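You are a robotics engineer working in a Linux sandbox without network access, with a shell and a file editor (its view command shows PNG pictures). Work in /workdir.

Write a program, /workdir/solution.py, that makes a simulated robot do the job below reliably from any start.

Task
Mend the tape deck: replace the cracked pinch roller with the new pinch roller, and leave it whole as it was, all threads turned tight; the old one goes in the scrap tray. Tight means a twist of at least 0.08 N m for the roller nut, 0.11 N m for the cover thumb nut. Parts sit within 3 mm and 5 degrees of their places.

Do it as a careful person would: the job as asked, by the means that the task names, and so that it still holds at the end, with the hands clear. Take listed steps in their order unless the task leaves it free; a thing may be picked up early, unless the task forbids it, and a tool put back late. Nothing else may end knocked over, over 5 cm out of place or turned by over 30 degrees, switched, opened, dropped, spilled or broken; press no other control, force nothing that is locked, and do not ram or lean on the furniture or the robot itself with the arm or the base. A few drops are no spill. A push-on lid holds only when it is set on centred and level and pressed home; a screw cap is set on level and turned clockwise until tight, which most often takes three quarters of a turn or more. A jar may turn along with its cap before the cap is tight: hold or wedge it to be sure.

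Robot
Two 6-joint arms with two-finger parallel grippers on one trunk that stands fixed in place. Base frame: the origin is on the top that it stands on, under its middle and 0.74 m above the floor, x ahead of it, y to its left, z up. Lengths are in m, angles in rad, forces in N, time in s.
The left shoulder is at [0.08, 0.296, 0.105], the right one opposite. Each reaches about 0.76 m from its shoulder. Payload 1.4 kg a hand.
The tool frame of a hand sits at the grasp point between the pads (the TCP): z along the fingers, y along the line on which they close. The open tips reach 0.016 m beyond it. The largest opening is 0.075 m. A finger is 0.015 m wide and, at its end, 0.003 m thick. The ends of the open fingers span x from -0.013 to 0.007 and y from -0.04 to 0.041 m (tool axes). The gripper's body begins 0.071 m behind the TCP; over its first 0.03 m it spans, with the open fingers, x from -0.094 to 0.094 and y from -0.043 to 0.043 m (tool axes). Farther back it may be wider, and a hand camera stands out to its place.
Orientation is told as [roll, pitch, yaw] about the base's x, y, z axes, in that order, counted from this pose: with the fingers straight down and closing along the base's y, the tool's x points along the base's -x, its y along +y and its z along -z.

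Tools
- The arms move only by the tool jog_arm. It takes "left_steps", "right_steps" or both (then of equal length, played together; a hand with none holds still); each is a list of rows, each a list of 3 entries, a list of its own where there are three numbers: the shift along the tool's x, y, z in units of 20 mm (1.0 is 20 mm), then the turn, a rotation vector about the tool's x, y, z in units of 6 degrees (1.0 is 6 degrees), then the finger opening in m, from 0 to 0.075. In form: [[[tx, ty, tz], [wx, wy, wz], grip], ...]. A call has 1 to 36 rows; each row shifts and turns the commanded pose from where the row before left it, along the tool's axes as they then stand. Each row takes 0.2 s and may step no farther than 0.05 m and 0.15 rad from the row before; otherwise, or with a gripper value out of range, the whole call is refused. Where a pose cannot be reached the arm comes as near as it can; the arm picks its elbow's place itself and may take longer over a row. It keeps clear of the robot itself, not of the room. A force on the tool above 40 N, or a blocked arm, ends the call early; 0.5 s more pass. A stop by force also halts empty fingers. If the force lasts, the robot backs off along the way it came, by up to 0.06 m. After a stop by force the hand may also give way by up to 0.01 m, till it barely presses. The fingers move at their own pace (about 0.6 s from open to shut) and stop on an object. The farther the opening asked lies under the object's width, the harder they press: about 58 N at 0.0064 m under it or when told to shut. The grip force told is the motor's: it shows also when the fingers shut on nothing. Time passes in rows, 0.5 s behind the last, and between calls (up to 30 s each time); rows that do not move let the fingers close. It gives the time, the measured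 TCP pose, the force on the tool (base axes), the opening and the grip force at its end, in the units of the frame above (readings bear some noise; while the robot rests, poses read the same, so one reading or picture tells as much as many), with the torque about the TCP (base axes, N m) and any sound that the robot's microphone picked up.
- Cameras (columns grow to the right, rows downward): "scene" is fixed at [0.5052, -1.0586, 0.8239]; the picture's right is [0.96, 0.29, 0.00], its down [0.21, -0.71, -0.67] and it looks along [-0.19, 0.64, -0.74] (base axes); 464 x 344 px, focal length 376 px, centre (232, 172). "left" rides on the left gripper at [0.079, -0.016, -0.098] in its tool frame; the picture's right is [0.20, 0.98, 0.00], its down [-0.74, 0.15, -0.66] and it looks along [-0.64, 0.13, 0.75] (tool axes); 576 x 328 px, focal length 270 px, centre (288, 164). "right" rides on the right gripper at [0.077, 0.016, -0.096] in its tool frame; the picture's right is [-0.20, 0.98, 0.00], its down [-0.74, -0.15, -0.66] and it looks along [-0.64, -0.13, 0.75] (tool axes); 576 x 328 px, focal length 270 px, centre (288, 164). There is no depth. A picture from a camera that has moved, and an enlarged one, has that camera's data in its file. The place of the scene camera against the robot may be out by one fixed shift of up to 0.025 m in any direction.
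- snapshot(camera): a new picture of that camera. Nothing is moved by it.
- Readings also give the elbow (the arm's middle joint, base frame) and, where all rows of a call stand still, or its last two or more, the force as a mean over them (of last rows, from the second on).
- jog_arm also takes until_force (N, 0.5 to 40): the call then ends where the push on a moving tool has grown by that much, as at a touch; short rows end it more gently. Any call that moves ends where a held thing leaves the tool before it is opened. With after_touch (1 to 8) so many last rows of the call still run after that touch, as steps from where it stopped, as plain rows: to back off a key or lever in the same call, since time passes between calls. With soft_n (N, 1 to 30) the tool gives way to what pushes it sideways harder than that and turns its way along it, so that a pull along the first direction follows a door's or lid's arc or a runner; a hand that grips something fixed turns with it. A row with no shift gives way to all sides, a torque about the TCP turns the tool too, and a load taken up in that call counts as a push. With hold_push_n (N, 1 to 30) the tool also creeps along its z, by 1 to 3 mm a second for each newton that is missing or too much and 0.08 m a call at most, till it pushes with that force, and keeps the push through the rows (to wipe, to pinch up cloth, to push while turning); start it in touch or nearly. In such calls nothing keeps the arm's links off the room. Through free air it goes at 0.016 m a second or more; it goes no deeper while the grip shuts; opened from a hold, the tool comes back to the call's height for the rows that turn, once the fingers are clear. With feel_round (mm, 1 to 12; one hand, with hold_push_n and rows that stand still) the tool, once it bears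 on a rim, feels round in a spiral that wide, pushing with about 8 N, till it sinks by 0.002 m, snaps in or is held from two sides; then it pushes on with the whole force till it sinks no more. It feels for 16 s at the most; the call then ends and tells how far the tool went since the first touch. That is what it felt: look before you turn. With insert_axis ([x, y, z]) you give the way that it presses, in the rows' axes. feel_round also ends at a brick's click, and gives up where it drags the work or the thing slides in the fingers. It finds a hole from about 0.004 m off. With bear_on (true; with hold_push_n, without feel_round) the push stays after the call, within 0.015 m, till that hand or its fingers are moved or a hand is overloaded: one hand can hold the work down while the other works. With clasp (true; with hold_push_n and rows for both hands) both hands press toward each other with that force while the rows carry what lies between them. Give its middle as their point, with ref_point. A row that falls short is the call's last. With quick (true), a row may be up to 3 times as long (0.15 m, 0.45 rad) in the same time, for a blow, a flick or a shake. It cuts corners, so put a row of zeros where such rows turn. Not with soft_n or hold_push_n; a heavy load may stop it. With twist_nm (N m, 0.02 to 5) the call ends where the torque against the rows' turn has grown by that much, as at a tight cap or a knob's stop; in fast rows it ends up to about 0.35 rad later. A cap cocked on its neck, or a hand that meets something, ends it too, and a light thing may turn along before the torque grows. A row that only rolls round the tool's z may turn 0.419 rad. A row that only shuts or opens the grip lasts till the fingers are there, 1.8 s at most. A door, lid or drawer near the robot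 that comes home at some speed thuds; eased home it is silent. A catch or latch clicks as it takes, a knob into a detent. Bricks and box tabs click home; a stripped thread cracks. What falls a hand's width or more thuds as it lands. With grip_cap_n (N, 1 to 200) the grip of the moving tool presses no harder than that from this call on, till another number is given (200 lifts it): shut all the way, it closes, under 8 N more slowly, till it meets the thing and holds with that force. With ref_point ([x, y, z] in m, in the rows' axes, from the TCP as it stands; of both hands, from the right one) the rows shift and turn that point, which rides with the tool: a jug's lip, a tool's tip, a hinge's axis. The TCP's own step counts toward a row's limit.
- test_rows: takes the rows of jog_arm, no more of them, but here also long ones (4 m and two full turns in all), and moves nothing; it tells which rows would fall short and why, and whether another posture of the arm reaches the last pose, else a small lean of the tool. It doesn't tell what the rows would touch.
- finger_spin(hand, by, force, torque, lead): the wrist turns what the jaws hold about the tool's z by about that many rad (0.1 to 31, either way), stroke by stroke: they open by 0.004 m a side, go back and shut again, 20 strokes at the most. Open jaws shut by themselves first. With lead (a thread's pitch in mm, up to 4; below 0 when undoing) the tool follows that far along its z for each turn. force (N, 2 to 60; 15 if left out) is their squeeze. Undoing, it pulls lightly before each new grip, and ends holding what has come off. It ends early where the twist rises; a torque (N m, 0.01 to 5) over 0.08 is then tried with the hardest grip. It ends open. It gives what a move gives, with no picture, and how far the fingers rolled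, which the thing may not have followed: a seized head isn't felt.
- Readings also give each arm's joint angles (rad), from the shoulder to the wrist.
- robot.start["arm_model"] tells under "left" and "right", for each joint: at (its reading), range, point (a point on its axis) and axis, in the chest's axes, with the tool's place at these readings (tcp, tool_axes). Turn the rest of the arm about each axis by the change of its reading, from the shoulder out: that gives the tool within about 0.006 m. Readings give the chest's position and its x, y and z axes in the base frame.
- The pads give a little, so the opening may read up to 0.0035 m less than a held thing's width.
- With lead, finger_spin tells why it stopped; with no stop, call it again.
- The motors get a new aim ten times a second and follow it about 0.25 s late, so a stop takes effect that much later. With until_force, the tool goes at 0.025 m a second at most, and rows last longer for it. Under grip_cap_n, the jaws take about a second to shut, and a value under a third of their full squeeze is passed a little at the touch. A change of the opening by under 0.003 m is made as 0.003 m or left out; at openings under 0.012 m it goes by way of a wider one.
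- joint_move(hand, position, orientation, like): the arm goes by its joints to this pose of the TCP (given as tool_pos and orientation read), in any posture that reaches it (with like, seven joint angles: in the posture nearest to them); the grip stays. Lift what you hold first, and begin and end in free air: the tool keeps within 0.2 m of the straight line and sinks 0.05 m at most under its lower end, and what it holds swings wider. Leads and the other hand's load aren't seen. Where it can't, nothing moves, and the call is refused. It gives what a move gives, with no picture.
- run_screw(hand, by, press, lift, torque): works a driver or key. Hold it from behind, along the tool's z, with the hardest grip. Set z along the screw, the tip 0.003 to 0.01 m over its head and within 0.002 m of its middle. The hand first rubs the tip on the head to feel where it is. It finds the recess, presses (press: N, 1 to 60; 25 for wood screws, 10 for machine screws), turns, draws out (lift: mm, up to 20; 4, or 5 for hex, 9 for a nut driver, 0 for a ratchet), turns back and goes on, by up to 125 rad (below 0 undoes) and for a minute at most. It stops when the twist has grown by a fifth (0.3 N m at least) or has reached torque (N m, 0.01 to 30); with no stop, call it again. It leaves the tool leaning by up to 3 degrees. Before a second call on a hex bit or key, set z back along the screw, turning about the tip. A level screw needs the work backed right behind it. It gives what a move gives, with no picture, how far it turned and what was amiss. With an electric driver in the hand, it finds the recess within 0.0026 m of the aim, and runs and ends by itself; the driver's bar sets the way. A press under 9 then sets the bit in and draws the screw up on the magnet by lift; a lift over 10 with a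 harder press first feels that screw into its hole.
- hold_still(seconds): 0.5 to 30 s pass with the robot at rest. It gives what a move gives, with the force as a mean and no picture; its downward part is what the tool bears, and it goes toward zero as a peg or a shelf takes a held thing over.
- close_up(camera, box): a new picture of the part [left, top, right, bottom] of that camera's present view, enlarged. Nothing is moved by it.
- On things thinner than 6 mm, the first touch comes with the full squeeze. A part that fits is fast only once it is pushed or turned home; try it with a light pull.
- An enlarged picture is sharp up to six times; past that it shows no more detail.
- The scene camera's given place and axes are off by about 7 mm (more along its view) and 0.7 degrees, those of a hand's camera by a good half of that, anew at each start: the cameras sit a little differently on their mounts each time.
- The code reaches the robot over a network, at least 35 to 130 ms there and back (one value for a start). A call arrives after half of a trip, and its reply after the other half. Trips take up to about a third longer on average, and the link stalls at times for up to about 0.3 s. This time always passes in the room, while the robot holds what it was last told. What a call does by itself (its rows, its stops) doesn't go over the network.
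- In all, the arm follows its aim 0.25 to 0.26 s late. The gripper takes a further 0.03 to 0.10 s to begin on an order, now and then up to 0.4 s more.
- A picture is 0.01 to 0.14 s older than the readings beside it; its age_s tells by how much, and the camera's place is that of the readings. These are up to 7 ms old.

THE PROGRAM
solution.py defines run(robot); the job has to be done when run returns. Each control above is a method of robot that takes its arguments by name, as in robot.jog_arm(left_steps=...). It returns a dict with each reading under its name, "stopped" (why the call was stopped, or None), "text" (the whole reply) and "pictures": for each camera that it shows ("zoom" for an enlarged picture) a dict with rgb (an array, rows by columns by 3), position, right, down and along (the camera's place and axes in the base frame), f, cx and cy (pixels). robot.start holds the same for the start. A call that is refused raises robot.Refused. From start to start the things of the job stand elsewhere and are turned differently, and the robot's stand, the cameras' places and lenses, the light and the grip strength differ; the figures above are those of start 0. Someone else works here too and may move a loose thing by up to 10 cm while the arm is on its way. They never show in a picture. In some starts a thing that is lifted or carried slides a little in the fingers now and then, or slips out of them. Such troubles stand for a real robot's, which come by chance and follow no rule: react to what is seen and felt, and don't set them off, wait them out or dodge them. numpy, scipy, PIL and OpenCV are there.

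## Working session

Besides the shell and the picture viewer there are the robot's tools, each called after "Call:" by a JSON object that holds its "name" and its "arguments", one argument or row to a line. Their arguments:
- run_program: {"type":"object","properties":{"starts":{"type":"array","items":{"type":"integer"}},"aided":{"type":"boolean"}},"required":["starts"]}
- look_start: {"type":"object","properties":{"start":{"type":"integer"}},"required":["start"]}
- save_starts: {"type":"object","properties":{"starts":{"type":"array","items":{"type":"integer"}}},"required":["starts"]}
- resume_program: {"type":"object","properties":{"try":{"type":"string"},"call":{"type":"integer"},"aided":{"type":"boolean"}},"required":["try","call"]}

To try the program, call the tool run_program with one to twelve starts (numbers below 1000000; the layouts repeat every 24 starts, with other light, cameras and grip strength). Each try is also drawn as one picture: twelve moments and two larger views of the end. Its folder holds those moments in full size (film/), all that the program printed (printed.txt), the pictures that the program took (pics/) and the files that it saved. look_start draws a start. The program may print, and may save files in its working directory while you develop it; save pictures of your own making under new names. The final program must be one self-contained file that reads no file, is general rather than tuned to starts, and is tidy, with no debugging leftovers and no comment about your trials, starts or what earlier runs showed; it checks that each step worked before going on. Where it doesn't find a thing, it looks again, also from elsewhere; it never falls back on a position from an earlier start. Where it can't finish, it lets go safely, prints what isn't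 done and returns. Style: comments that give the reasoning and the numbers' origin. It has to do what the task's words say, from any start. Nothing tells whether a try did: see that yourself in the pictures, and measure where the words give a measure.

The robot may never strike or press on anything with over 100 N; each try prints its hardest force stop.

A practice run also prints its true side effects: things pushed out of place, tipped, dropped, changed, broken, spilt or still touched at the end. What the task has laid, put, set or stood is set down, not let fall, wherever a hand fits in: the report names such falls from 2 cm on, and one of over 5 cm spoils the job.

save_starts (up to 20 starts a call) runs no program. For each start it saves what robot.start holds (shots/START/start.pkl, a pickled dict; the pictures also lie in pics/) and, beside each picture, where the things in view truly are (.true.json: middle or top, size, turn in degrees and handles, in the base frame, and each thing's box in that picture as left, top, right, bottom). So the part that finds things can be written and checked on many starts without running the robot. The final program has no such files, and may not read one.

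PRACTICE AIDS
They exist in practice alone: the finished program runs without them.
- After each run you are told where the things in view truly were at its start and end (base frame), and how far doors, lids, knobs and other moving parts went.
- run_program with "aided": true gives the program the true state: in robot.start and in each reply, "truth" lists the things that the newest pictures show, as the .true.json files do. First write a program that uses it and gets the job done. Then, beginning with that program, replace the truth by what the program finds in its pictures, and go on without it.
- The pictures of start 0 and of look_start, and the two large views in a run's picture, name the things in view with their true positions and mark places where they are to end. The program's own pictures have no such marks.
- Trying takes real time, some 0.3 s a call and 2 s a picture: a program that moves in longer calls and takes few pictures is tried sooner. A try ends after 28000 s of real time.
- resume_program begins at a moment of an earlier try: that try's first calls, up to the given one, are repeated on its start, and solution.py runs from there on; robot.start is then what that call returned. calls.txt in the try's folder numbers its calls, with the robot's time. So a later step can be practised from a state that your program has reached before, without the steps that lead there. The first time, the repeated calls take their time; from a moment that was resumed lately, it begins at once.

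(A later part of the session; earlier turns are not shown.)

```bash
cd /workdir && wc -l src/*.py && cat src/10_geometry.py src/40_arm.py
```

```text
  175 src/10_geometry.py
  193 src/20_edges.py
  144 src/30_shapes.py
  236 src/40_arm.py
  179 src/50_eyes.py
  532 src/60_job.py
   72 src/65_steps.py
 1531 total
import re
from contextlib import suppress
from itertools import product

import cv2
import numpy as np
from scipy.optimize import least_squares
from scipy.spatial import ConvexHull
from scipy.spatial.transform import Rotation

MM = 1e-3
DEG = np.pi / 180
WIDE = 0.075        # the gripper's largest opening


class Failure(Exception):
    """A step did not work."""


class Lost(Failure):
    """A thing is not where it was thought to be, or no longer in the fingers."""


class Blocked(Lost):
    """The hand did not get where it was sent."""


# ---------------------------------------------------------------- geometry

def wrapped(angle):
    return (angle + np.pi) % (2 * np.pi) - np.pi


def ramp(total, step):
    """Stations up to the total, at most a step apart, and closer at the start and the end."""
    count = int(abs(total) / step) + 3
    steps = np.minimum(np.minimum(np.arange(1, count + 1), np.arange(count, 0, -1)), 3)
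    return total * np.cumsum(steps) / steps.sum()


def turn(vector):
    return Rotation.from_rotvec(vector).as_matrix()


def turn_vector(matrix):
    return Rotation.from_matrix(matrix[:3, :3]).as_rotvec()


def frame(point=(0, 0, 0), axes=None):
    result = np.eye(4)
    result[:3, 3] = point
    if axes is not None:
        result[:3, :3] = axes
    return result


def inverse(pose):
    return frame(-pose[:3, :3].T @ pose[:3, 3], pose[:3, :3].T)


def apply(pose, points):
    return np.asarray(points) @ pose[:3, :3].T + pose[:3, 3]


def nudged(pose, step):
    """The pose shifted by step[:3] and turned about its own origin by step[3:]."""
    return frame(pose[:3, 3] + step[:3], turn(step[3:]) @ pose[:3, :3])


def difference(pose, other):
    """The step that nudges other to pose."""
    return np.r_[pose[:3, 3] - other[:3, 3], turn_vector(pose[:3, :3] @ other[:3, :3].T)]


FINGERS_DOWN = np.diag([-1.0, 1.0, -1.0])


def upright(point, yaw):
    """A tool pose with the fingers straight down; the hand camera looks along yaw."""
    return frame(point, turn([0, 0, yaw]) @ FINGERS_DOWN)


def yaw_of(tool):
    return np.arctan2(-tool[1, 0], -tool[0, 0])


def lean_of(tool):
    return np.arccos(min(-tool[2, 2], 1))


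def level(point, yaw=0.0):
    """The pose of a thing that stands level."""
    return frame(point, turn([0, 0, yaw]))


def heading(pose):
    return np.arctan2(pose[1, 0], pose[0, 0])


def raised(pose, height):
    return frame(pose[:3, 3] + [0, 0, height], pose[:3, :3])


def backed(tool, distance):
    """The tool drawn back along its fingers."""
    return tool @ frame((0, 0, -distance))


class Solid:
    """A convex body, given by its corners."""

    def __init__(self, corners):
        self.corners, self.faces = corners, ConvexHull(corners).equations

    def beyond(self, points):
        return (points @ self.faces[:, :3].T + self.faces[:, 3]).min(0).max()

    def gap(self, pose, other):
        """At least this much room lies between this body, set at the pose, and the other."""
        return max(other.beyond(apply(pose, self.corners)), self.beyond(apply(inverse(pose), other.corners)))


def read_pose(reading):
    axes = Rotation.from_euler('xyz', reading['right_orientation']).as_matrix()
    return frame(reading['right_tool_pos'], axes @ FINGERS_DOWN)


class Kinematics:
    """The right arm's six joints (the model's third entry is a fixed dummy)."""
    JOINTS = [0, 1, 3, 4, 5, 6]

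    def __init__(self, start):
        model = start['arm_model']['right']
        chest = frame(start['chest position'], np.array(start['chest axes']).T)
        self.at = np.array(model['at'])[self.JOINTS]
        self.low, self.high = np.array(model['range'])[self.JOINTS].T
        self.points = apply(chest, np.array(model['point'])[self.JOINTS])
        axes = np.array(model['axis'])[self.JOINTS] @ chest[:3, :3].T
        self.axes = axes / np.linalg.norm(axes, axis=1, keepdims=True)
        tool_axes = Rotation.from_matrix(np.array(model['tool_axes']).T).as_matrix()
        self.tool = chest @ frame(model['tcp'], tool_axes)

    def forward(self, joints):
        """The tool's pose and the Jacobian of its shift and turn."""
        chain, points, axes = np.eye(4), [], []
        for point, axis, r in zip(self.points, self.axes, turn(self.axes * (joints - self.at)[:, None])):
            points.append(apply(chain, point))
            axes.append(chain[:3, :3] @ axis)
            chain = chain @ frame(point - r @ point, r)
        tool = chain @ self.tool
        return tool, np.c_[np.cross(axes, tool[:3, 3] - points), axes].T

    def pose(self, joints):
        return self.forward(joints)[0]

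    def solve(self, target, joints, low, high):
        """Joints within low..high for the target; out of reach, the tool leans but keeps its place."""
        weight = np.array([1, 1, 1, 0.01, 0.01, 0.01])
        joints = np.clip(joints, low, high)
        for _ in range(40):
            tool, jacobian = self.forward(joints)
            error, jacobian = weight * difference(target, tool), weight[:, None] * jacobian
            end, steps = (joints >= high) * 1 - (joints <= low), []
            for free in product(*((1, 0) if at_end else (1,) for at_end in end)):     # at its end it may stay
                part = jacobian * free
                step = np.linalg.solve(part.T @ part + 1e-8 * np.eye(6), part.T @ error)
                if np.all(step * end <= 0):
                    steps.append(step)
            step = min(steps, key=lambda step: np.linalg.norm(jacobian @ step - error))
            size = np.abs(step).max()
            joints = np.clip(joints + step * min(1, 0.3 / max(size, 1e-9)), low, high)
            if size < 1e-5:
                break
        return joints



# ---------------------------------------------------------------- the arm

class Arm:
    """Moves the right hand to true poses, given in the deck frame.

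    The motors' readings are out by a fixed angle at each joint. These angles and the deck's
    place are fitted to the hand poses seen in pictures; what is left over at the latest
    picture is added as a local correction.
    """
    ROW = 0.2
    # The soft wrist joints follow their command this much later than the big ones (s).
    DELAY = np.array([0, 0, 0, 0.14, 0.14, 0.14])
    STIFFNESS = np.array([80, 80, 80, 10, 10, 10])      # N m a radian, from pushes on the deck
    # Room at the joints' ends for the command to lead the joint; the elbow is never stretched.
    MARGIN = np.array([0.035, 0.035, 0.3, 0.035, 0.035, 0.035])

    def __init__(self, robot):
        self.robot = robot
        self.kinematics = Kinematics(robot.start)
        self.offsets = np.zeros(6)
        self.deck = np.eye(4)
        self.correction = np.zeros(6)
        self.sightings = []
        self.take(robot.start)
        self.command = self.joints.copy()
        self.goal = self.joints.copy()
        self.grip = min(self.opening, WIDE)
        self.adrift = False
        self.sticking = np.array([1.4, 1.2, 1.4, 1.3, 1.7, 1.5])     # in units of the sliding friction

    def take(self, reply):
        """Keeps a reply's readings. Angles read to 0.1 degree only, so the place is matched exactly."""
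        self.reading = reply
        self.opening = reply['right_width']
        rough = np.array(reply['right_joint angles'])[Kinematics.JOINTS]
        self.joints = self.kinematics.solve(read_pose(reply), rough, rough - 0.02, rough + 0.02)
        return reply

    def model(self, joints):
        return inverse(self.deck) @ self.kinematics.pose(joints + self.offsets)

    def pose(self, joints=None):
        return nudged(self.model(self.joints if joints is None else joints), self.correction)

    def joints_for(self, pose, near=None):
        low, high = self.kinematics.low + self.MARGIN, self.kinematics.high - self.MARGIN
        near = self.goal if near is None else near
        target = self.deck @ nudged(pose, -self.correction)
        shifted = self.kinematics.solve(target, near + self.offsets, low + self.offsets, high + self.offsets)
        return shifted - self.offsets

    def reached(self, pose):
        """The pose that the hand would truly take for this one."""
        point = pose[:3, 3]
        halfway = self.easy_yaw(point) + wrapped(yaw_of(pose) - self.easy_yaw(point)) / 2
        return self.pose(self.joints_for(pose, self.joints_for(upright(point, halfway))))

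    def shoulder(self):
        return apply(inverse(self.deck), self.kinematics.points[0])

    def easy_yaw(self, point):
        """The yaw at which the wrist's roll is in the middle of its range: away from the shoulder."""
        away = point - self.shoulder()
        return np.arctan2(away[1], away[0])

    def roll_range(self, point):
        """The lowest and highest yaw at which the hand can stand upright on the point."""
        ends = []
        for step in (-3 * DEG, 3 * DEG):
            yaw, joints = self.easy_yaw(point), self.goal
            while abs(yaw - self.easy_yaw(point)) < 130 * DEG:
                pose = upright(point, yaw + step)
                joints = self.joints_for(pose, joints)
                if abs(difference(self.pose(joints), pose)[5]) > 0.5 * DEG:
                    break
                yaw += step
            ends.append(yaw)
        return ends

    def friction(self):
        """How far each joint trails its command while it slides (rad), from ramps up and down.
        The shoulder's friction grows with its load, that is with the arm's reach."""
        reach = np.linalg.norm((self.pose(self.goal)[:3, 3] - self.shoulder())[:2])
        return np.array([7, 2.5 + 58 * reach, 15, 10.5, 11, 11]) * 1e-3

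    def learn(self, seen, refit):
        """Takes in the hand's true pose as a picture showed it."""
        if refit:
            self.sightings.append((self.joints, seen))
            start = self.deck

            def misses(x):
                deck = nudged(start, np.r_[x[6:9], 0, 0, x[9]])
                rows = [difference(deck @ pose, self.kinematics.pose(joints + x[:6]))
                        for joints, pose in self.sightings]
                # Good to 0.5 mm and 0.2 degrees; the big joints are seldom out by over a degree.
                return np.r_[(np.array(rows) / np.repeat([0.5 * MM, 0.2 * DEG], 3)).ravel(),
                             x[:6] / (np.array([1, 0.5, 0.5, 3, 3, 3]) * DEG)]

            x = least_squares(misses, np.r_[self.offsets, np.zeros(4)], x_scale=0.01, loss='soft_l1',
                              f_scale=2, max_nfev=8).x
            self.offsets, self.deck = x[:6], nudged(start, np.r_[x[6:9], 0, 0, x[9]])
        self.correction = difference(seen, self.model(self.joints))

    def rows(self, commands):
        """Joint commands as relative tool steps, and whether they need quick rows."""
        rows, last, longest = [], self.kinematics.pose(self.command), 0
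        for joints in commands:
            pose = self.kinematics.pose(joints)
            step = inverse(last) @ pose
            shift, spin = step[:3, 3], turn_vector(step)
            # A plain row may step 0.05 m and 0.15 rad, a quick one three times as far.
            length = max(np.linalg.norm(shift) / 0.049, np.linalg.norm(spin) / 0.148)
            parts = int(length / 3) + 1
            for k in range(parts):
                rows.append([(turn(-spin * k / parts) @ shift / parts / 0.02).tolist(),
                             (spin / parts / (6 * DEG)).tolist(), float(self.grip)])
            last, longest = pose, max(longest, length)
        return rows, longest > 1

    def leeway(self, poses):
        """The robot keeps well clear of its own body. This is how far it would let the hand stray
        at the end of a way through the poses, in steps of 4 mm; under zero if it would not get there."""
        path = self.path(poses, 0.1, 0.42)
        count = len(self.rows(path)[0])
        strays = [self.joints_for(nudged(poses[-1], size * MM * way), path[-1])
                  for size in (4, 8) for way in np.vstack([np.eye(6)[:2], -np.eye(6)[:3]])]
        text = self.robot.test_rows(right_steps=self.rows([*path, *strays])[0][:36])['text']
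        short = re.search(r'fall short: row (\d+)', text)
        return 4 * MM * ((int(short[1]) - 1 - count) // 5 if short else 2)

    def play(self, commands, **options):
        """Sends joint commands, one a row. Tells whether all were played."""
        commands = np.clip(commands, self.kinematics.low + 0.012, self.kinematics.high - 0.012)
        rows, quick = self.rows(commands)
        self.command = commands[-1]
        if quick:
            options['quick'] = True
        for first in range(0, len(rows), 36):
            reply = self.take(self.robot.jog_arm(right_steps=rows[first:first + 36], **options))
            if reply['stopped'] or 'short by' in reply['text']:
                # The robot has put its command where the hand is, to within the friction.
                self.command, self.goal, self.adrift = self.joints.copy(), self.joints.copy(), True
                return False
        return True

    def regain(self):
        """After a stop, in free air: shaking brings the joints onto the robot's true command."""
        if self.adrift:
            self.adrift = False
            sizes = np.linspace(2.8, 1.4, 10) * (-1) ** np.arange(10)
            self.play([*(self.command + size * self.friction() for size in sizes), self.command])
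            self.command, self.goal = self.joints.copy(), self.joints.copy()

    def path(self, poses, pace, spin):
        """Joints along straight lines through the poses, a row every pace (m) or spin (rad)."""
        stops = [self.pose(self.goal)]
        for pose in poses:
            rolls = [wrapped(yaw_of(p) - self.easy_yaw(p[:3, 3])) for p in (stops[-1], pose)]
            if abs(rolls[1] - rolls[0]) > 140 * DEG:        # the short way round may lead past the roll's end
                middle = (stops[-1][:3, 3] + pose[:3, 3]) / 2
                stops.append(upright(middle, self.easy_yaw(middle) + np.mean(rolls)))
            stops.append(pose)
        joints, path = self.goal, []
        for last, pose in zip(stops, stops[1:]):
            step = difference(pose, last)
            count = int(max(np.linalg.norm(step[:3]) / pace, np.linalg.norm(step[3:]) / spin)) + 1
            for k in range(1, count + 1):
                joints = self.joints_for(nudged(last, step * k / count), joints)
                path.append(joints)

    def follow(self, path, dither=0.0, press=0.0, **options):
        """Runs along a joint path. Each command leads its joint by its friction and its delay.
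        A dither, in units of the friction, keeps a part from jamming on its pin; press is a
        downward force (N) that the joints keep up on the way."""
        self.goal = path[-1]
        friction = self.friction()
        lead = np.clip(self.command - self.joints, -friction, friction)
        path = np.vstack([self.joints, path, path[-1], path[-1]])
        commands = []
        for k in range(1, len(path) - 1):
            lead = np.clip(lead + friction * (path[k] - path[k - 1]) / 0.002, -friction, friction)
            speed = (path[k + 1] - path[k - 1]) / (2 * self.ROW)
            load = -press * self.kinematics.forward(path[k] + self.offsets)[1][2] / self.STIFFNESS
            commands.append(path[k] + lead + load + self.DELAY * speed + dither * friction * (-1) ** k)
        return self.play([*commands, self.goal], **options)

    def move(self, *poses, pace=0.025, spin=0.22, **options):
        return self.follow(self.path(poses, pace, spin), **options)

    def recentre(self):
        """After a move in free air. My copy of the robot's command, summed up from relative
        rows, drifts by some mrad in a hundred calls; it shows in what the joints miss their goal by."""
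        self.command = self.command + 0.3 * np.clip(self.joints - self.goal, -0.015, 0.015)

    def trim(self, target, held=np.eye(4), within=0.5 * MM, yaw_within=3 * DEG):
        """Brings the held frame onto the target's place and yaw, finer than friction lets a plain
        move: a pulse of one row slides a joint by half of what it exceeds its sticking by.
        Only shoulder and wrist are pulsed; what that tilts the hand is slight. A miss of over
        8 mm is not friction's doing, and is not pushed against."""
        used, told, bias = [1, 3, 4, 5], [0, 1, 2, 5], np.zeros(6)
        slack = np.array([within, within, max(within, 1 * MM), yaw_within])
        for _ in range(8):
            pose = self.pose() @ held
            error = difference(target, pose)[told]
            if np.linalg.norm(error[:2]) < within and np.all(np.abs(error) < slack) or np.abs(error[:3]).max() > 8 * MM:
                return
            effect = np.array([difference(self.pose(self.joints + 1e-3 * axis) @ held, pose)[told] / 1e-3
                               for axis in np.eye(6)[used]]).T
            wanted, moved = np.zeros(6), np.zeros(6)
            wanted[used] = np.linalg.solve(effect, error * (np.abs(error) > [0, 0, 0.7, 0.7] * slack))
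            wanted[used] *= np.linalg.norm(effect * wanted[used] / slack[:, None], axis=0) > 0.55
            self.goal = np.where(wanted != 0, self.joints + wanted, self.goal)
            sticking = self.sticking * self.friction() * np.sign(wanted)
            if not self.play([self.goal + sticking + np.clip(wanted, -0.02, 0.02), self.goal]):
                return
            # A pulse falls short where the joint sticks harder, or its command lies farther back.
            moved[used] = np.linalg.solve(effect, difference(self.pose() @ held, pose)[told])
            short = 0.6 * np.clip(wanted - moved, -0.008, 0.008) * (wanted != 0)
            self.sticking = np.clip(self.sticking + 0.7 * short * np.sign(wanted) / self.friction(), 0.8, 2.4)
            short = np.clip(bias + short, -0.01, 0.01) - bias
            self.command, bias = self.command - short, bias + short
            log('    pulse', error * [1e3, 1e3, 1e3, 1 / DEG], wanted[used] * 1e3, moved[used] * 1e3, self.sticking[used].round(2).tolist())  # DEV

    def sinking(self, depth):
        """The joints that lower the hand by the shoulder alone. The hand works at about the
        shoulder's height, so this is nearly straight down, and no other joint's friction errs."""
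        fall = (self.pose()[2, 3] - self.pose(self.joints + [0, 1e-3, 0, 0, 0, 0])[2, 3]) / 1e-3
        return self.joints + [0, depth / fall, 0, 0, 0, 0]

    def set_grip(self, opening, **options):
        self.grip = opening
        return self.play([self.command], **options)
```

```bash
cd /workdir && cat src/60_job.py
```

```text
# ---------------------------------------------------------------- handling things

class Hand:
    """Finds, takes, carries and puts the parts."""
    TRAVEL = 0.155      # the TCP's height at which fingers and a held ring pass over the studs
    GAP = 0.015         # the fingers open this much wider than a thing
    # Places over the deck and beside it from which the camera covers all that the arm can reach.
    LOOKOUTS = np.array([(-260, 70), (-240, 120), (-150, 60), (-70, 10), (-60, 110), (60, -10), (60, 110),
                         (150, 50), (130, -80), (0, -110)]) * MM

    def __init__(self, robot, cover, rings):
        self.robot, self.cover, self.rings = robot, cover, rings
        self.arm = Arm(robot)
        self.eyes = Eyes(robot, self.arm, [cover, *rings])
        self.carried = None
        self.tray = None
        self.shunned = []       # poses that the hand did not get to

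    # ------------------------------------------------------------ getting about

    def move(self, *poses, slack=0.011, **options):
        """A move that has to arrive, and to keep what it carries. Near its own body or a joint's
        end the robot may cut it short; it is then taken up again, slowly."""
        arm = self.arm
        played = arm.move(*poses, **options)
        for _ in range(2):
            if not played and not arm.reading['stopped']:
                played = arm.move(poses[-1], pace=6 * MM)
        self.check_hold()
        miss = np.linalg.norm((arm.pose() - poses[-1])[:3, 3])
        if miss > 6 * MM: show(arm, 'MISS', poses[-1])  # DEV
        if arm.reading['stopped'] or miss > slack:
            self.shunned.append(poses[-1])
            raise Blocked('the hand is blocked')

    def check_hold(self):
        thing = self.carried
        if thing is not None and self.arm.opening < thing.width - 4 * MM:
            self.let_go()
            raise Lost(f'the {thing.name} is lost')

    def route(self, target):
        """Up, round the shoulder in an arc, so as to keep clear of the arm's own foot, and down."""
        arm = self.arm
        here, shoulder = arm.pose(arm.goal), arm.shoulder()
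        height = max(self.TRAVEL, target[2, 3])
        if np.linalg.norm(difference(target, here) / np.repeat([15 * MM, 10 * DEG], 3) * [1, 1, 0, 1, 1, 1]) < 1:
            height = max(here[2, 3], target[2, 3])
        ends = np.array([(np.linalg.norm((pose[:3, 3] - shoulder)[:2]), arm.easy_yaw(pose[:3, 3]),
                          wrapped(yaw_of(pose) - arm.easy_yaw(pose[:3, 3]))) for pose in (here, target)])
        count = int(np.max(np.abs(ends[1] - ends[0])[1:] / [25 * DEG, 100 * DEG])) + 1
        arc = [upright((*(shoulder[:2] + radius * np.array([np.cos(angle), np.sin(angle)])), height), angle + roll)
               for radius, angle, roll in np.linspace(*ends, count + 1)[1:-1]]
        return [raised(here, height - here[2, 3]), *arc, raised(target, height - target[2, 3]), target]

    def travel(self, target, opening=None):
        """The fingers take a new opening only when they are up, clear of everything."""
        arm = self.arm
        up, *across, target = self.route(target)
        if up[2, 3] > arm.pose(arm.goal)[2, 3] + 3 * MM:
            self.move(up, pace=0.015)
        arm.regain()
        arm.grip = opening or arm.grip
        self.move(*across)
        arm.recentre()
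        if target[2, 3] < across[-1][2, 3] - 1 * MM:
            self.move(target, pace=0.012)

    def opening_for(self, thing):
        return min(thing.width + self.GAP, WIDE)

    def choose(self, poses, thing, floor, approach):
        """Of tool poses at a thing, the one with most room, up to 10 mm, from all that stands about
        and from the robot itself; approach(pose) is where the hand comes from."""
        arm = self.arm
        foot = [drum(0, 0, 50, 0, 52), drum(0, 0, 36, 0, 100), drum(0, 0, 20, 0, 400)]      # the trunk
        foot += [corners + [*arm.kinematics.points[0][:2], 0]
                 for corners in (drum(0, 0, 42, 0, 70), drum(0, 0, 58, 70, 140))]           # the shoulder
        around = [*OBSTACLES, *self.eyes.solids(but=thing), *(apply(inverse(arm.deck), corners) for corners in foot)]
        around = [Solid(corners) for corners in around if corners[:, 2].max() > floor + 3 * MM]
        hand = [Solid(corners) for corners in hand_bodies(self.opening_for(thing))]

        def cost(pose):
            """Leaning and rolling count against a pose, and so does having been blocked near it."""
            roll = wrapped(yaw_of(pose) - arm.easy_yaw(pose[:3, 3]))
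            blocked = sum(np.linalg.norm(difference(pose, other) / np.repeat([0.05, 25 * DEG], 3)) < 1
                          for other in self.shunned)
            return ((0.15 * lean_of(pose) + 0.005 * abs(roll)) / DEG + 10 * blocked) * MM

        def room(pose, least):
            """The slower checks are left out once the room is known to be under the least."""
            gap = min(part.gap(at, solid) for at in (pose, approach(pose)) for part in hand for solid in around)
            if gap < least or np.linalg.norm(difference(arm.reached(pose), pose)[3:]) > 2 * DEG:
                return -1
            return min(gap, arm.leeway([*self.route(approach(pose)), pose]) + 2 * MM)

        best, merit = None, -1
        for pose in sorted(poses, key=cost):
            least = max(merit + cost(pose), -1 * MM)
            if least < 10 * MM and (found := room(pose, least)) > least:
                best, merit = pose, found - cost(pose)
        if best is None:
            raise Failure(f'the hand has no room at the {thing.name}')
        log('chose room %.0f lean %.0f roll %.0f' % ((merit + cost(best)) / MM, lean_of(best) / DEG, wrapped(yaw_of(best) - arm.easy_yaw(best[:3, 3])) / DEG))  # DEV
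        return best

    def yaws_at(self, point):
        return self.arm.easy_yaw(point) + np.arange(-110, 111, 10) * DEG

    # ------------------------------------------------------------ finding

    def find_deck(self):
        arm, eyes = self.arm, self.eyes
        arm.grip = WIDE
        self.move(raised(arm.pose(), 0.165 - arm.pose()[2, 3]))
        for _ in range(3):
            scene, middle = eyes.snapshot('scene'), np.r_[arm.kinematics.points[0][:2] + [0.2, 0], 0.071]
            top = TopView(scene, inverse(scene.camera), middle, 0.7, 5 * MM)
            score, pose = top.find(DECK_PLAN, np.arange(0, 360, 4) * DEG)
            if score > 0.4:
                arm.deck = raised(pose, -pose[2, 3])
                self.travel(upright((0, 0, 0.165), arm.easy_yaw(np.zeros(3))))
                if eyes.fit_fingers() and eyes.catch_deck(700):
                    return
            # The arm may be hiding the deck: swing it aside and look again.
            arm.follow(np.linspace(arm.goal, [-1.2, *arm.goal[1:]], 15))
        raise Failure('the tape deck was not found')

    def calibrate(self):
        """Pictures from poses that differ in place and roll tell the joints' offsets."""
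        seen = 0
        for x, y, roll in ((-0.07, 0, -50), (-0.07, 0, 50), (0.07, 0, 60), (0.07, 0, -50), (0, 0.09, -30)):
            point = np.array([x, y, self.TRAVEL])
            self.travel(upright(point, self.arm.easy_yaw(point) + roll * DEG))
            self.eyes.picture = self.eyes.snapshot()
            seen += self.eyes.catch_deck(30)
        log('offsets', self.arm.offsets / DEG)  # DEV
        if seen < 3:
            raise Failure('the deck is not seen well enough to work on it')

    def survey(self, near):
        """Takes pictures from one lookout after another, first those that face a point.
        Gives the middle of what each shows."""
        arm, views = self.arm, []
        for point in np.c_[self.LOOKOUTS, np.full(len(self.LOOKOUTS), self.TRAVEL)]:
            for yaw in arm.easy_yaw(point) + np.array([-40, 15, 70]) * DEG:
                views.append((point[:2] + 0.04 * np.array([np.cos(yaw), np.sin(yaw)]), upright(point, yaw)))
        for middle, pose in sorted(views, key=lambda view: np.linalg.norm(view[0] - near[:2])):
            if arm.leeway(self.route(pose)) > 0:
                self.travel(pose, None if self.carried else 0.004)      # shut fingers hide least
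                self.eyes.look()
                yield middle

    def floors(self, points, thing):
        """The height on which a thing would stand at each point; -1 where something else stands."""
        x, y = np.abs(points[..., 0]) / MM, points[..., 1] / MM
        floors = np.select([np.hypot(x - 88, y - 138) < 43, (x < 181) & (y > -46) & (y < 221), (x < 330) & (y > 250)],
                           [REEL_TOP * MM, DECK_TOP * MM, -1], 0)
        if thing is not self.cover:
            inside = np.all(np.abs(apply(inverse(self.cover.place), points)[..., :2]) < [0.086, 0.028], axis=2)
            floors[inside] = self.cover.place[2, 3] + self.cover.height
            others = [ring.place[:2, 3] for ring in self.rings if ring is not thing and ring.place is not None]
            for taken in others + [knob[:, :2].mean(0) for knob in KNOBS]:
                floors[np.linalg.norm(points[..., :2] - taken, axis=2) < 0.018] = -1
        return floors

    def hunt(self, thing):
        """Looks for a thing on its pin and on all that it may stand on."""
        eyes = self.eyes
        log('HUNT', thing.name)  # DEV
        # What has not been seen yet is sought on the arm's own side of the deck first.
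        near = np.array([-0.3, 0.08, 0]) if thing.place is None else thing.place[:3, 3]
        if np.linalg.norm(near[:2] - thing.home[:2]) < 0.03:
            self.travel(upright((*thing.home[:2], self.TRAVEL), 90 * DEG), self.opening_for(thing))
            eyes.look()
            if eyes.gauge(thing, np.linspace(thing.home[2], max(thing.tip - 2 * MM, thing.rest), 4)):
                return
        for middle in self.survey(near):
            heights = (0, DECK_TOP * MM, REEL_TOP * MM, self.cover.place[2, 3] + self.cover.height)
            finds = [eyes.search(thing, np.r_[middle, height], 0.26,
                                 lambda points: self.floors(points, thing) == height) for height in heights]
            for score, pose in sorted(finds, key=lambda find: -find[0]):
                if score > 0.5 and eyes.measure(thing, pose):
                    return
        raise Failure(f'the {thing.name} was not found')

    def find_tray(self):
        """The far side of the deck from the arm is searched first."""
        for middle in self.survey(np.array([0.3, 0.05]) if self.tray is None else self.tray[:2, 3]):
            score, pose = self.eyes.search_tray(middle, 0.3)
            if score > 1.2:
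                self.tray = pose
                return
        raise Failure('the scrap tray was not found')

    def sight(self, thing, reach=0.012):
        """Finds a thing near its place in the latest picture."""
        score, pose = self.eyes.search(thing, thing.place[:3, 3], reach)
        if not (score > 0.25 and self.eyes.measure(thing, pose)):
            raise Lost(f'the {thing.name} is lost')

    # ------------------------------------------------------------ taking

    def grasp(self, thing, yaw, lean=0.0):
        """The tool's pose for gripping. Leant about its closing line, the pads stay upright; they
        pinch 10 mm beyond the TCP, with their lowest corner as high as when the hand is upright."""
        tool = upright((0, 0, 0), yaw) @ frame(axes=turn([0, lean, 0]))
        lowest = apply(tool, np.vstack([FINGER_OUTER, FINGER_INNER]) * MM)[:, 2].min()
        offset = np.r_[-apply(tool, (0, 0, 0.01))[:2], thing.grip_height - 16.2 * MM - lowest]
        return frame(thing.place[:3, 3] + offset, tool[:3, :3])

    def reach_for(self, thing, yaw=None):
        """Brings the open fingers round a thing, at the yaw or else wherever there is room."""
        arm, point, lean = self.arm, thing.place[:3, 3], 0.0

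        def hover(pose):
            return backed(pose, thing.height + 0.018)       # from there the fingers do not hide it

        if thing is self.cover:
            yaw = heading(thing.place)
        elif yaw is None:
            ways = list(product(self.yaws_at(point), np.array([0, 15, -15, 30, -30, -40]) * DEG))
            poses = [self.grasp(thing, *way) for way in ways]
            best = self.choose(poses, thing, point[2], hover)
            yaw, lean = next(way for way, pose in zip(ways, poses) if pose is best)
        self.travel(hover(self.grasp(thing, yaw, lean)), self.opening_for(thing))
        self.eyes.look(refit=True)
        self.sight(thing)
        if thing is self.cover:
            yaw = heading(thing.place)
        thing.place = level(thing.place[:3, 3], yaw)
        target = self.grasp(thing, yaw, lean)
        self.move(backed(target, thing.height + 2 * MM), target, pace=0.008)
        if thing.place[2, 3] > 0.05:        # on the table the deck is too far to tell the pose better
            self.eyes.look()
        self.settle(target, 0.7 * MM, 2 * thing.yaw_within)
        show(arm, 'at ' + thing.name, target)  # DEV

    def settle(self, target, within, yaw_within):
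        self.arm.trim(target, within=within, yaw_within=yaw_within)
        if np.linalg.norm((self.arm.pose() - target)[:3, 3]) > 4 * MM:
            self.shunned.append(target)
            raise Blocked('the hand is blocked')

    def close_on(self, thing, force=25):
        self.arm.set_grip(0, grip_cap_n=force)
        if abs(self.arm.opening - thing.width) > 3.5 * MM:
            self.arm.set_grip(self.opening_for(thing))
            raise Lost(f'the {thing.name} is lost')

    def take(self, thing):
        """Grips a thing and notes how it sits in the hand, while it still stands level."""
        if isinstance(thing, Nut) and thing.on_pin():
            return self.unscrew(thing)
        # On the spindle, the capstan and the heads leave room for the fingers on one line only.
        self.reach_for(thing, 90 * DEG if thing.on_pin() and thing.home[2] < 0.09 else None)
        self.close_on(thing)
        if thing.place[2, 3] > 0.05:
            self.eyes.look()
        else:
            self.eyes.picture = self.eyes.snapshot()
        tool = self.arm.pose()
        thing.place[:2, 3] -= tool[:2, 1] * apply(inverse(tool), thing.place[:3, 3])[1]     # the fingers centre it
        self.eyes.measure(thing)
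        thing.held, self.carried = inverse(self.arm.pose()) @ thing.place, thing
        show(self.arm, 'holds', None, 'held', thing.held[:3, 3] / MM)  # DEV

    def holding_at(self, point, yaw):
        """The tool's pose that holds the carried thing level on the point."""
        return level(point, yaw) @ inverse(self.carried.held)

    def slide(self, height, pace=2.5 * MM):
        """Moves the carried thing straight along its pin; gives the height that its underside got to."""
        here = self.eyes.pose_of(self.carried)
        self.move(self.holding_at((*here[:2, 3], height), heading(here)), slack=1, pace=pace, dither=0.7)
        show(self.arm, 'slid', None, (self.eyes.pose_of(self.carried)[:3, 3] - (*here[:2, 3], height)) / MM)  # DEV
        return self.eyes.pose_of(self.carried)[2, 3]

    def draw_off(self):
        thing = self.carried
        for _ in range(3):
            if self.slide(thing.clear, pace=(5 if thing is self.cover else 2.5) * MM) > thing.clear - 4 * MM:
                return
        raise Failure(f'the {thing.name} sticks on its pin')

    # ------------------------------------------------------------ putting

    def let_go(self):
        thing = self.carried
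        pose = self.eyes.pose_of(thing)
        thing.place, thing.held, self.carried = level(pose[:3, 3], heading(pose)), None, None

    def release(self):
        opening = self.opening_for(self.carried)
        self.let_go()
        self.arm.set_grip(opening)

    def set_down(self):
        """Stands the carried thing on its berth."""
        thing = self.carried
        point, yaw = thing.berth, thing.berth_yaw
        if yaw is None:
            ways = [self.holding_at(point, yaw) for yaw in self.yaws_at(point)]
            yaw = heading(self.choose(ways, thing, point[2], lambda pose: raised(pose, 0.03)) @ thing.held)
        self.travel(self.holding_at(point + [0, 0, 0.012], yaw))
        self.eyes.look(refit=True)
        self.eyes.measure_held(thing)
        # 3 mm past the surface presses with about 2 N.
        self.move(self.holding_at(point - [0, 0, 3 * MM], yaw), pace=3 * MM)
        show(self.arm, 'down', None, (self.eyes.pose_of(thing)[:3, 3] - point) / MM)  # DEV
        self.release()
        thing.place[2, 3] = point[2]
        self.eyes.look()
        self.sight(thing)

    def line_up(self, target):
        """Looks and trims in turn till a picture shows the carried thing at the target."""
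        thing = self.carried
        for _ in range(5):
            self.eyes.look()
            self.eyes.measure_held(thing)
            error = difference(target, self.eyes.pose_of(thing))
            log('  lined', error[:3] / MM, (error[3:] / DEG).round(1))  # DEV
            if np.linalg.norm(error[:2]) < 0.55 * MM and abs(error[2]) < 1.2 * MM and abs(error[5]) < thing.yaw_within:
                return
            self.arm.trim(target, thing.held, 0.35 * MM, 0.7 * thing.yaw_within)
            self.check_hold()

    def put_on(self, yaw):
        """Lowers the carried thing over its pin. The tip's chamfer catches a miss of 1.2 mm;
        where the thing lands on the tip all the same, it is lifted and tried round about."""
        arm, thing = self.arm, self.carried
        self.travel(self.holding_at((*thing.home[:2], thing.clear + 2 * MM), yaw))
        self.eyes.look(refit=True)
        self.eyes.measure_held(thing)
        ring = [1.2 * MM * np.array([np.cos(angle), np.sin(angle)]) for angle in np.arange(6) * 140 * DEG]
        for miss in [0, 0, *ring]:
            over = np.r_[thing.home[:2] + miss, thing.tip + 2 * MM]
            self.move(self.holding_at(over, yaw), pace=4 * MM)
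            # The shoulder alone moves the hand on an arc, which strays on the way down to the tip.
            stray = (arm.pose(arm.sinking(2.5 * MM)) @ thing.held - arm.pose() @ thing.held)[:3, 3] * [1, 1, 0]
            self.line_up(level(over - stray, yaw))
            depth = self.eyes.pose_of(thing)[2, 3] - thing.tip + 5 * MM
            arm.follow(np.linspace(arm.joints, arm.sinking(depth), 6)[1:])
            self.check_hold()
            show(arm, 'sunk', None, (self.eyes.pose_of(thing)[:3, 3] - (*thing.home[:2], thing.tip)) / MM)  # DEV
            if self.eyes.pose_of(thing)[2, 3] < thing.tip - 1.3 * MM:
                if any(self.slide(thing.rest - push * MM) < thing.rest + 1 * MM for push in (2, 4, 7)):
                    self.release()
                    self.eyes.look()
                    if not self.eyes.gauge(thing, [thing.rest]):
                        raise Lost(f'the {thing.name} is lost')
                    return
            self.slide(thing.tip + 5 * MM)
        raise Failure(f'the {thing.name} does not go on')

    def put_in_tray(self):
        """So far out the hand has to lean; rolled aside, it reaches farthest."""
        arm, eyes, thing = self.arm, self.eyes, self.carried
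        for _ in range(4):
            point = self.tray[:3, 3] - 0.01 * level((0, 0, 0), arm.easy_yaw(self.tray[:3, 3]))[:3, 0]
            ways = [arm.reached(upright(point + [0, 0, 0.025], yaw)) for yaw in self.yaws_at(point)]
            lowest = np.vstack([apply(thing.held, thing.solid), *hand_solids(arm.opening)[1:]])
            ways = [raised(pose, TRAY_FLOOR - apply(pose, lowest)[:, 2].min()) for pose in ways]
            pose = self.choose(ways, thing, 0, lambda pose: raised(pose, 0.05))
            self.travel(raised(pose, 0.05))
            eyes.picture = eyes.snapshot()
            score, tray = eyes.search_tray(self.tray[:3, 3], 0.06)
            if score < 0.7:
                self.find_tray()
                continue
            moved, self.tray = np.linalg.norm(tray[:2, 3] - self.tray[:2, 3]), tray
            if moved < 0.015:
                self.move(raised(pose, -5 * MM), slack=0.02, pace=6 * MM)
                show(arm, 'in tray', pose)  # DEV
                self.release()
                thing.place[2, 3] = TRAY_FLOOR
                self.move(raised(pose, 0.04))
                eyes.picture = eyes.snapshot()
                return self.sight(thing, 0.04)
        raise Failure('the scrap tray does not stay in its place')

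    def in_tray(self, thing):
        x, y, z = apply(inverse(self.tray), thing.place[:3, 3])
        return abs(x) < 0.055 and abs(y) < 0.04 and z < 0.012

    def shift(self, thing, put, arrived):
        """Takes a thing and puts it. If it has been moved or slips, it is sought and taken again."""
        lost = thing.place is None
        for _ in range(8):
            try:
                if lost:
                    self.hunt(thing)
                    lost = False
                if self.carried is None:
                    if arrived():
                        return
                    self.take(thing)
                if thing.on_pin():
                    self.draw_off()
                if lean_of(inverse(thing.held)) > 8 * DEG:
                    self.set_down()     # taken at a slant, it is taken again from above
                else:
                    put()
            except Lost:
                log('LOST', __import__('traceback').format_exc()[-420:])  # DEV
                lost = self.carried is None
        raise Failure(f'the {thing.name} is lost again and again')

    def retire(self):
        """Leaves what the hand still holds on its pin or its berth, and lifts the hand clear."""
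        thing = self.carried
        if thing is not None:
            point = self.eyes.pose_of(thing)[:3, 3]
            if np.linalg.norm(point[:2] - thing.home[:2]) > 3 * MM or point[2] > thing.tip - 2 * MM:
                with suppress(Failure):
                    self.set_down()
        if self.carried is not None:
            self.release()
        here = self.arm.pose()
        self.arm.move(raised(here, max(0.19 - here[2, 3], 0)))

    # ------------------------------------------------------------ threads

    def stroke(self, nut, angle, spin=0.25, **options):
        """Turns the gripped nut about its stud, following the thread. Gives the turns that it made."""
        arm, axis = self.arm, frame(nut.home)
        start = arm.pose()
        poses = [raised(axis @ level((0, 0, 0), turned) @ inverse(axis) @ start, nut.pitch * turned / (2 * np.pi))
                 for turned in ramp(angle, spin)]
        arm.move(*poses, pace=1, spin=1, **options)
        return (self.roll(nut, arm.pose()) - self.roll(nut, start)) / (2 * np.pi)

    def roll(self, nut, pose):
        """The hand's yaw at a stud, counted without a jump over the wrist's range."""
        middle = self.arm.easy_yaw(nut.home)
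        return middle + wrapped(yaw_of(pose) - middle)

    def regrip(self, nut, yaw):
        """Opens and swings back to the yaw over the nut: in a fast swing the hand strays by 10 mm."""
        arm = self.arm
        arm.set_grip(self.opening_for(nut))
        arm.regain()
        now, lift, target = self.roll(nut, arm.pose()), nut.height + 2 * MM, self.grasp(nut, yaw)
        over = [raised(self.grasp(nut, now + turned), lift) for turned in (0, 0, *ramp(yaw - now, 0.42), yaw - now)]
        self.move(*over, *(raised(target, lift * share) for share in (0.5, 0.1, -0.1)), pace=1, spin=1)
        show(arm, 'back', target)  # DEV
        arm.recentre()
        self.settle(target, 1.5 * MM, 10 * DEG)

    def comes_up(self):
        """A light pull: a nut in its thread rises by under 1 mm, a free one goes with the hand."""
        arm = self.arm
        start, joints = arm.pose(), arm.joints
        arm.follow(np.linspace(joints, arm.sinking(-7 * MM), 5)[1:])
        rise = arm.pose()[2, 3] - start[2, 3]
        show(arm, 'pull %.1f' % (rise / MM), start)  # DEV
        if rise < 1.8 * MM:
            arm.follow(joints[None])
        return rise >= 1.8 * MM

    def unscrew(self, nut):
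        """Ends with the free nut in the fingers."""
        arm = self.arm
        yaw = arm.easy_yaw(nut.home)
        self.reach_for(nut, yaw)
        nut.place[:2, 3] = nut.home[:2]
        low, high = arm.roll_range(self.grasp(nut, 0)[:3, 3])
        turns = max((nut.place[2, 3] - nut.home[2]) / nut.pitch, 0)
        stops = 0
        for _ in range(24):
            self.close_on(nut)
            if turns > nut.TURNS - 0.5:
                held = inverse(arm.pose()) @ level(nut.place[:3, 3], yaw)
                if self.comes_up():
                    nut.held, self.carried = held, nut
                    return
            # Near the top, a nut that turns hard is a free one jammed on its stud. The wrist's own
            # friction may read as such a twist, so the limit is widened after each stop.
            limit = {'twist_nm': 0.15 + 0.06 * stops} if turns > nut.TURNS - 1.3 else {}
            turns += self.stroke(nut, high - yaw, **limit)
            stops += arm.reading['stopped'] is not None
            nut.place[2, 3] = min(nut.home[2] + nut.pitch * turns, nut.rest)
            show(arm, 'turned %.2f' % turns, self.grasp(nut, high))  # DEV
            yaw = low
            self.regrip(nut, yaw)
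        raise Failure(f'the {nut.name} does not come off')

    def screw_on(self, nut):
        """Runs a nut that rests on its stud down, with a light press and a grip that slips before a
        thread takes harm. Tells whether it got to its seat, and neither jammed nor spun on top."""
        arm = self.arm
        low, high = arm.roll_range(self.grasp(nut, 0)[:3, 3])
        turns, stops = 0.0, 0
        self.regrip(nut, high)
        while turns < nut.TURNS + 3 and stops < 5:
            twist = 0.12 + 0.05 * min(stops, 2)
            self.close_on(nut, 160 * twist)         # the pads slip at 0.009 N m for each newton
            turned = -self.stroke(nut, low - high, 0.15 if turns < 1 or stops else 0.25, press=2.5, twist_nm=twist)
            stopped = arm.reading['stopped'] is not None
            turns, stops = turns + turned, stops + stopped
            nut.place = level((*nut.home[:2], max(nut.place[2, 3] - nut.pitch * turned, nut.home[2])))
            show(arm, 'turned %.2f' % turns, self.grasp(nut, yaw_of(arm.pose())))  # DEV
            self.regrip(nut, high)
            self.eyes.look()
            seen = self.eyes.gauge(nut, [nut.place[2, 3]])
            nut.place[:2, 3] = nut.home[:2]
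            log(truth(self.robot, nut.name[-9:]))  # DEV
            if stopped and nut.place[2, 3] < nut.home[2] + 1.2 * MM and (turns > nut.TURNS - 0.3 or stops > 2):
                return True
            if seen and turns > 4 and nut.place[2, 3] > nut.rest - 1 * MM:
                break
        return False

    def tighten(self, nut):
        """The seat gives like a spring, by 0.012 N m a degree: the nut is turned on in small steps till
        it bears twice the twist that is asked, in two readings, for they err by up to 0.07 N m."""
        arm, twists = self.arm, [0]
        low, _ = arm.roll_range(self.grasp(nut, 0)[:3, 3])
        for _ in range(3):
            self.regrip(nut, arm.easy_yaw(nut.home) + 50 * DEG)
            self.close_on(nut, 45)
            while min(twists[-2:]) < 0.21 and self.roll(nut, arm.pose()) > low + 15 * DEG and len(twists) < 60:
                turns = self.stroke(nut, -6 * DEG)
                twists.append(arm.reading['right_moment'][2])
                show(arm, 'wrench %.1f deg %.2f' % (turns * 360, twists[-1]), None, truth(self.robot, nut.name[-9:]))  # DEV
            arm.set_grip(self.opening_for(nut))
            if min(twists[-2:]) >= 0.21:
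                return
        raise Failure(f'the {nut.name} does not get tight')
```

```bash
cd /workdir && cat src/65_steps.py
```

```text
# ---------------------------------------------------------------- the job

class Job:
    """The steps of the leaflet. What comes off is parked on the deck, where its height is known."""

    def __init__(self, robot):
        self.cover = Cover()
        self.left_nut = Nut('left thumb nut', (11.0, 2.7), 13, (*STUDS[0], 110), 123, (-66, 64), 0.8)
        self.right_nut = Nut('right thumb nut', (11.0, 2.7), 13, (*STUDS[1], 110), 123, (66, 64), 0.8)
        self.roller_nut = Nut('roller nut', (11.5, 3.3), 11.3, (*SPINDLE, 93.7), 102, (118, -14), 1.0)
        self.spacer = Ring('spacer', (10.5, 3.4), 6.8, (*SPINDLE, 86.6), 102, (120, 72))
        self.old_roller = Ring('cracked roller', (16, 8.1), 13, (*SPINDLE, 73.5), 102, (-125, -10))
        self.new_roller = Ring('new roller', (16, 8.1, 3.3), 13, (*SPINDLE, 73.5), 102, (-125, -10))
        self.new_roller.place = None
        self.hand = Hand(robot, self.cover, [self.left_nut, self.right_nut, self.roller_nut, self.spacer,
                                             self.old_roller, self.new_roller])

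    def park(self, part):
        self.hand.shift(part, self.hand.set_down, lambda: np.linalg.norm(part.place[:3, 3] - part.berth) < 0.015)

    def scrap(self, part):
        self.hand.find_tray()
        self.hand.shift(part, self.hand.put_in_tray, lambda: self.hand.in_tray(part))

    def mount(self, part, yaw):
        self.hand.shift(part, lambda: self.hand.put_on(yaw),
                        lambda: part.on_pin() and part.place[2, 3] < part.rest + 1.2 * MM)

    def fasten(self, nut):
        """A nut that does not run down is taken off and started anew."""
        hand = self.hand
        for _ in range(4):
            self.mount(nut, hand.arm.easy_yaw(nut.home) + 30 * DEG)
            try:
                if hand.screw_on(nut):
                    return hand.tighten(nut)
                hand.take(nut)
            except Lost:
                hand.hunt(nut)
        raise Failure(f'the {nut.name} does not run down its thread')

    def steps(self):
        return [('find the deck', self.hand.find_deck),
                ('measure the arm against the deck', self.hand.calibrate),
                ('take off the left thumb nut', lambda: self.park(self.left_nut)),
                ('take off the right thumb nut', lambda: self.park(self.right_nut)),
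                ('take off the cover', lambda: self.park(self.cover)),
                ('take off the roller nut', lambda: self.park(self.roller_nut)),
                ('take off the spacer', lambda: self.park(self.spacer)),
                ('put the cracked roller in the scrap tray', lambda: self.scrap(self.old_roller)),
                ('put on the new roller', lambda: self.mount(self.new_roller, 90 * DEG)),
                ('put on the spacer', lambda: self.mount(self.spacer, 90 * DEG)),
                ('screw on the roller nut', lambda: self.fasten(self.roller_nut)),
                ('put on the cover', lambda: self.mount(self.cover, 0)),
                ('screw on the left thumb nut', lambda: self.fasten(self.left_nut)),
                ('screw on the right thumb nut', lambda: self.fasten(self.right_nut))]


def run(robot):
    job = Job(robot)
    steps = job.steps()
    try:
        while steps:
            steps[0][1]()
            del steps[0]
        print('The pinch roller is replaced, and all three nuts are tight.')
    except (Failure, robot.Refused) as trouble:
        print(f'Stopped: {trouble}. Not done:', '; '.join(name for name, _ in steps))
    with suppress(robot.Refused):
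        job.hand.retire()
```

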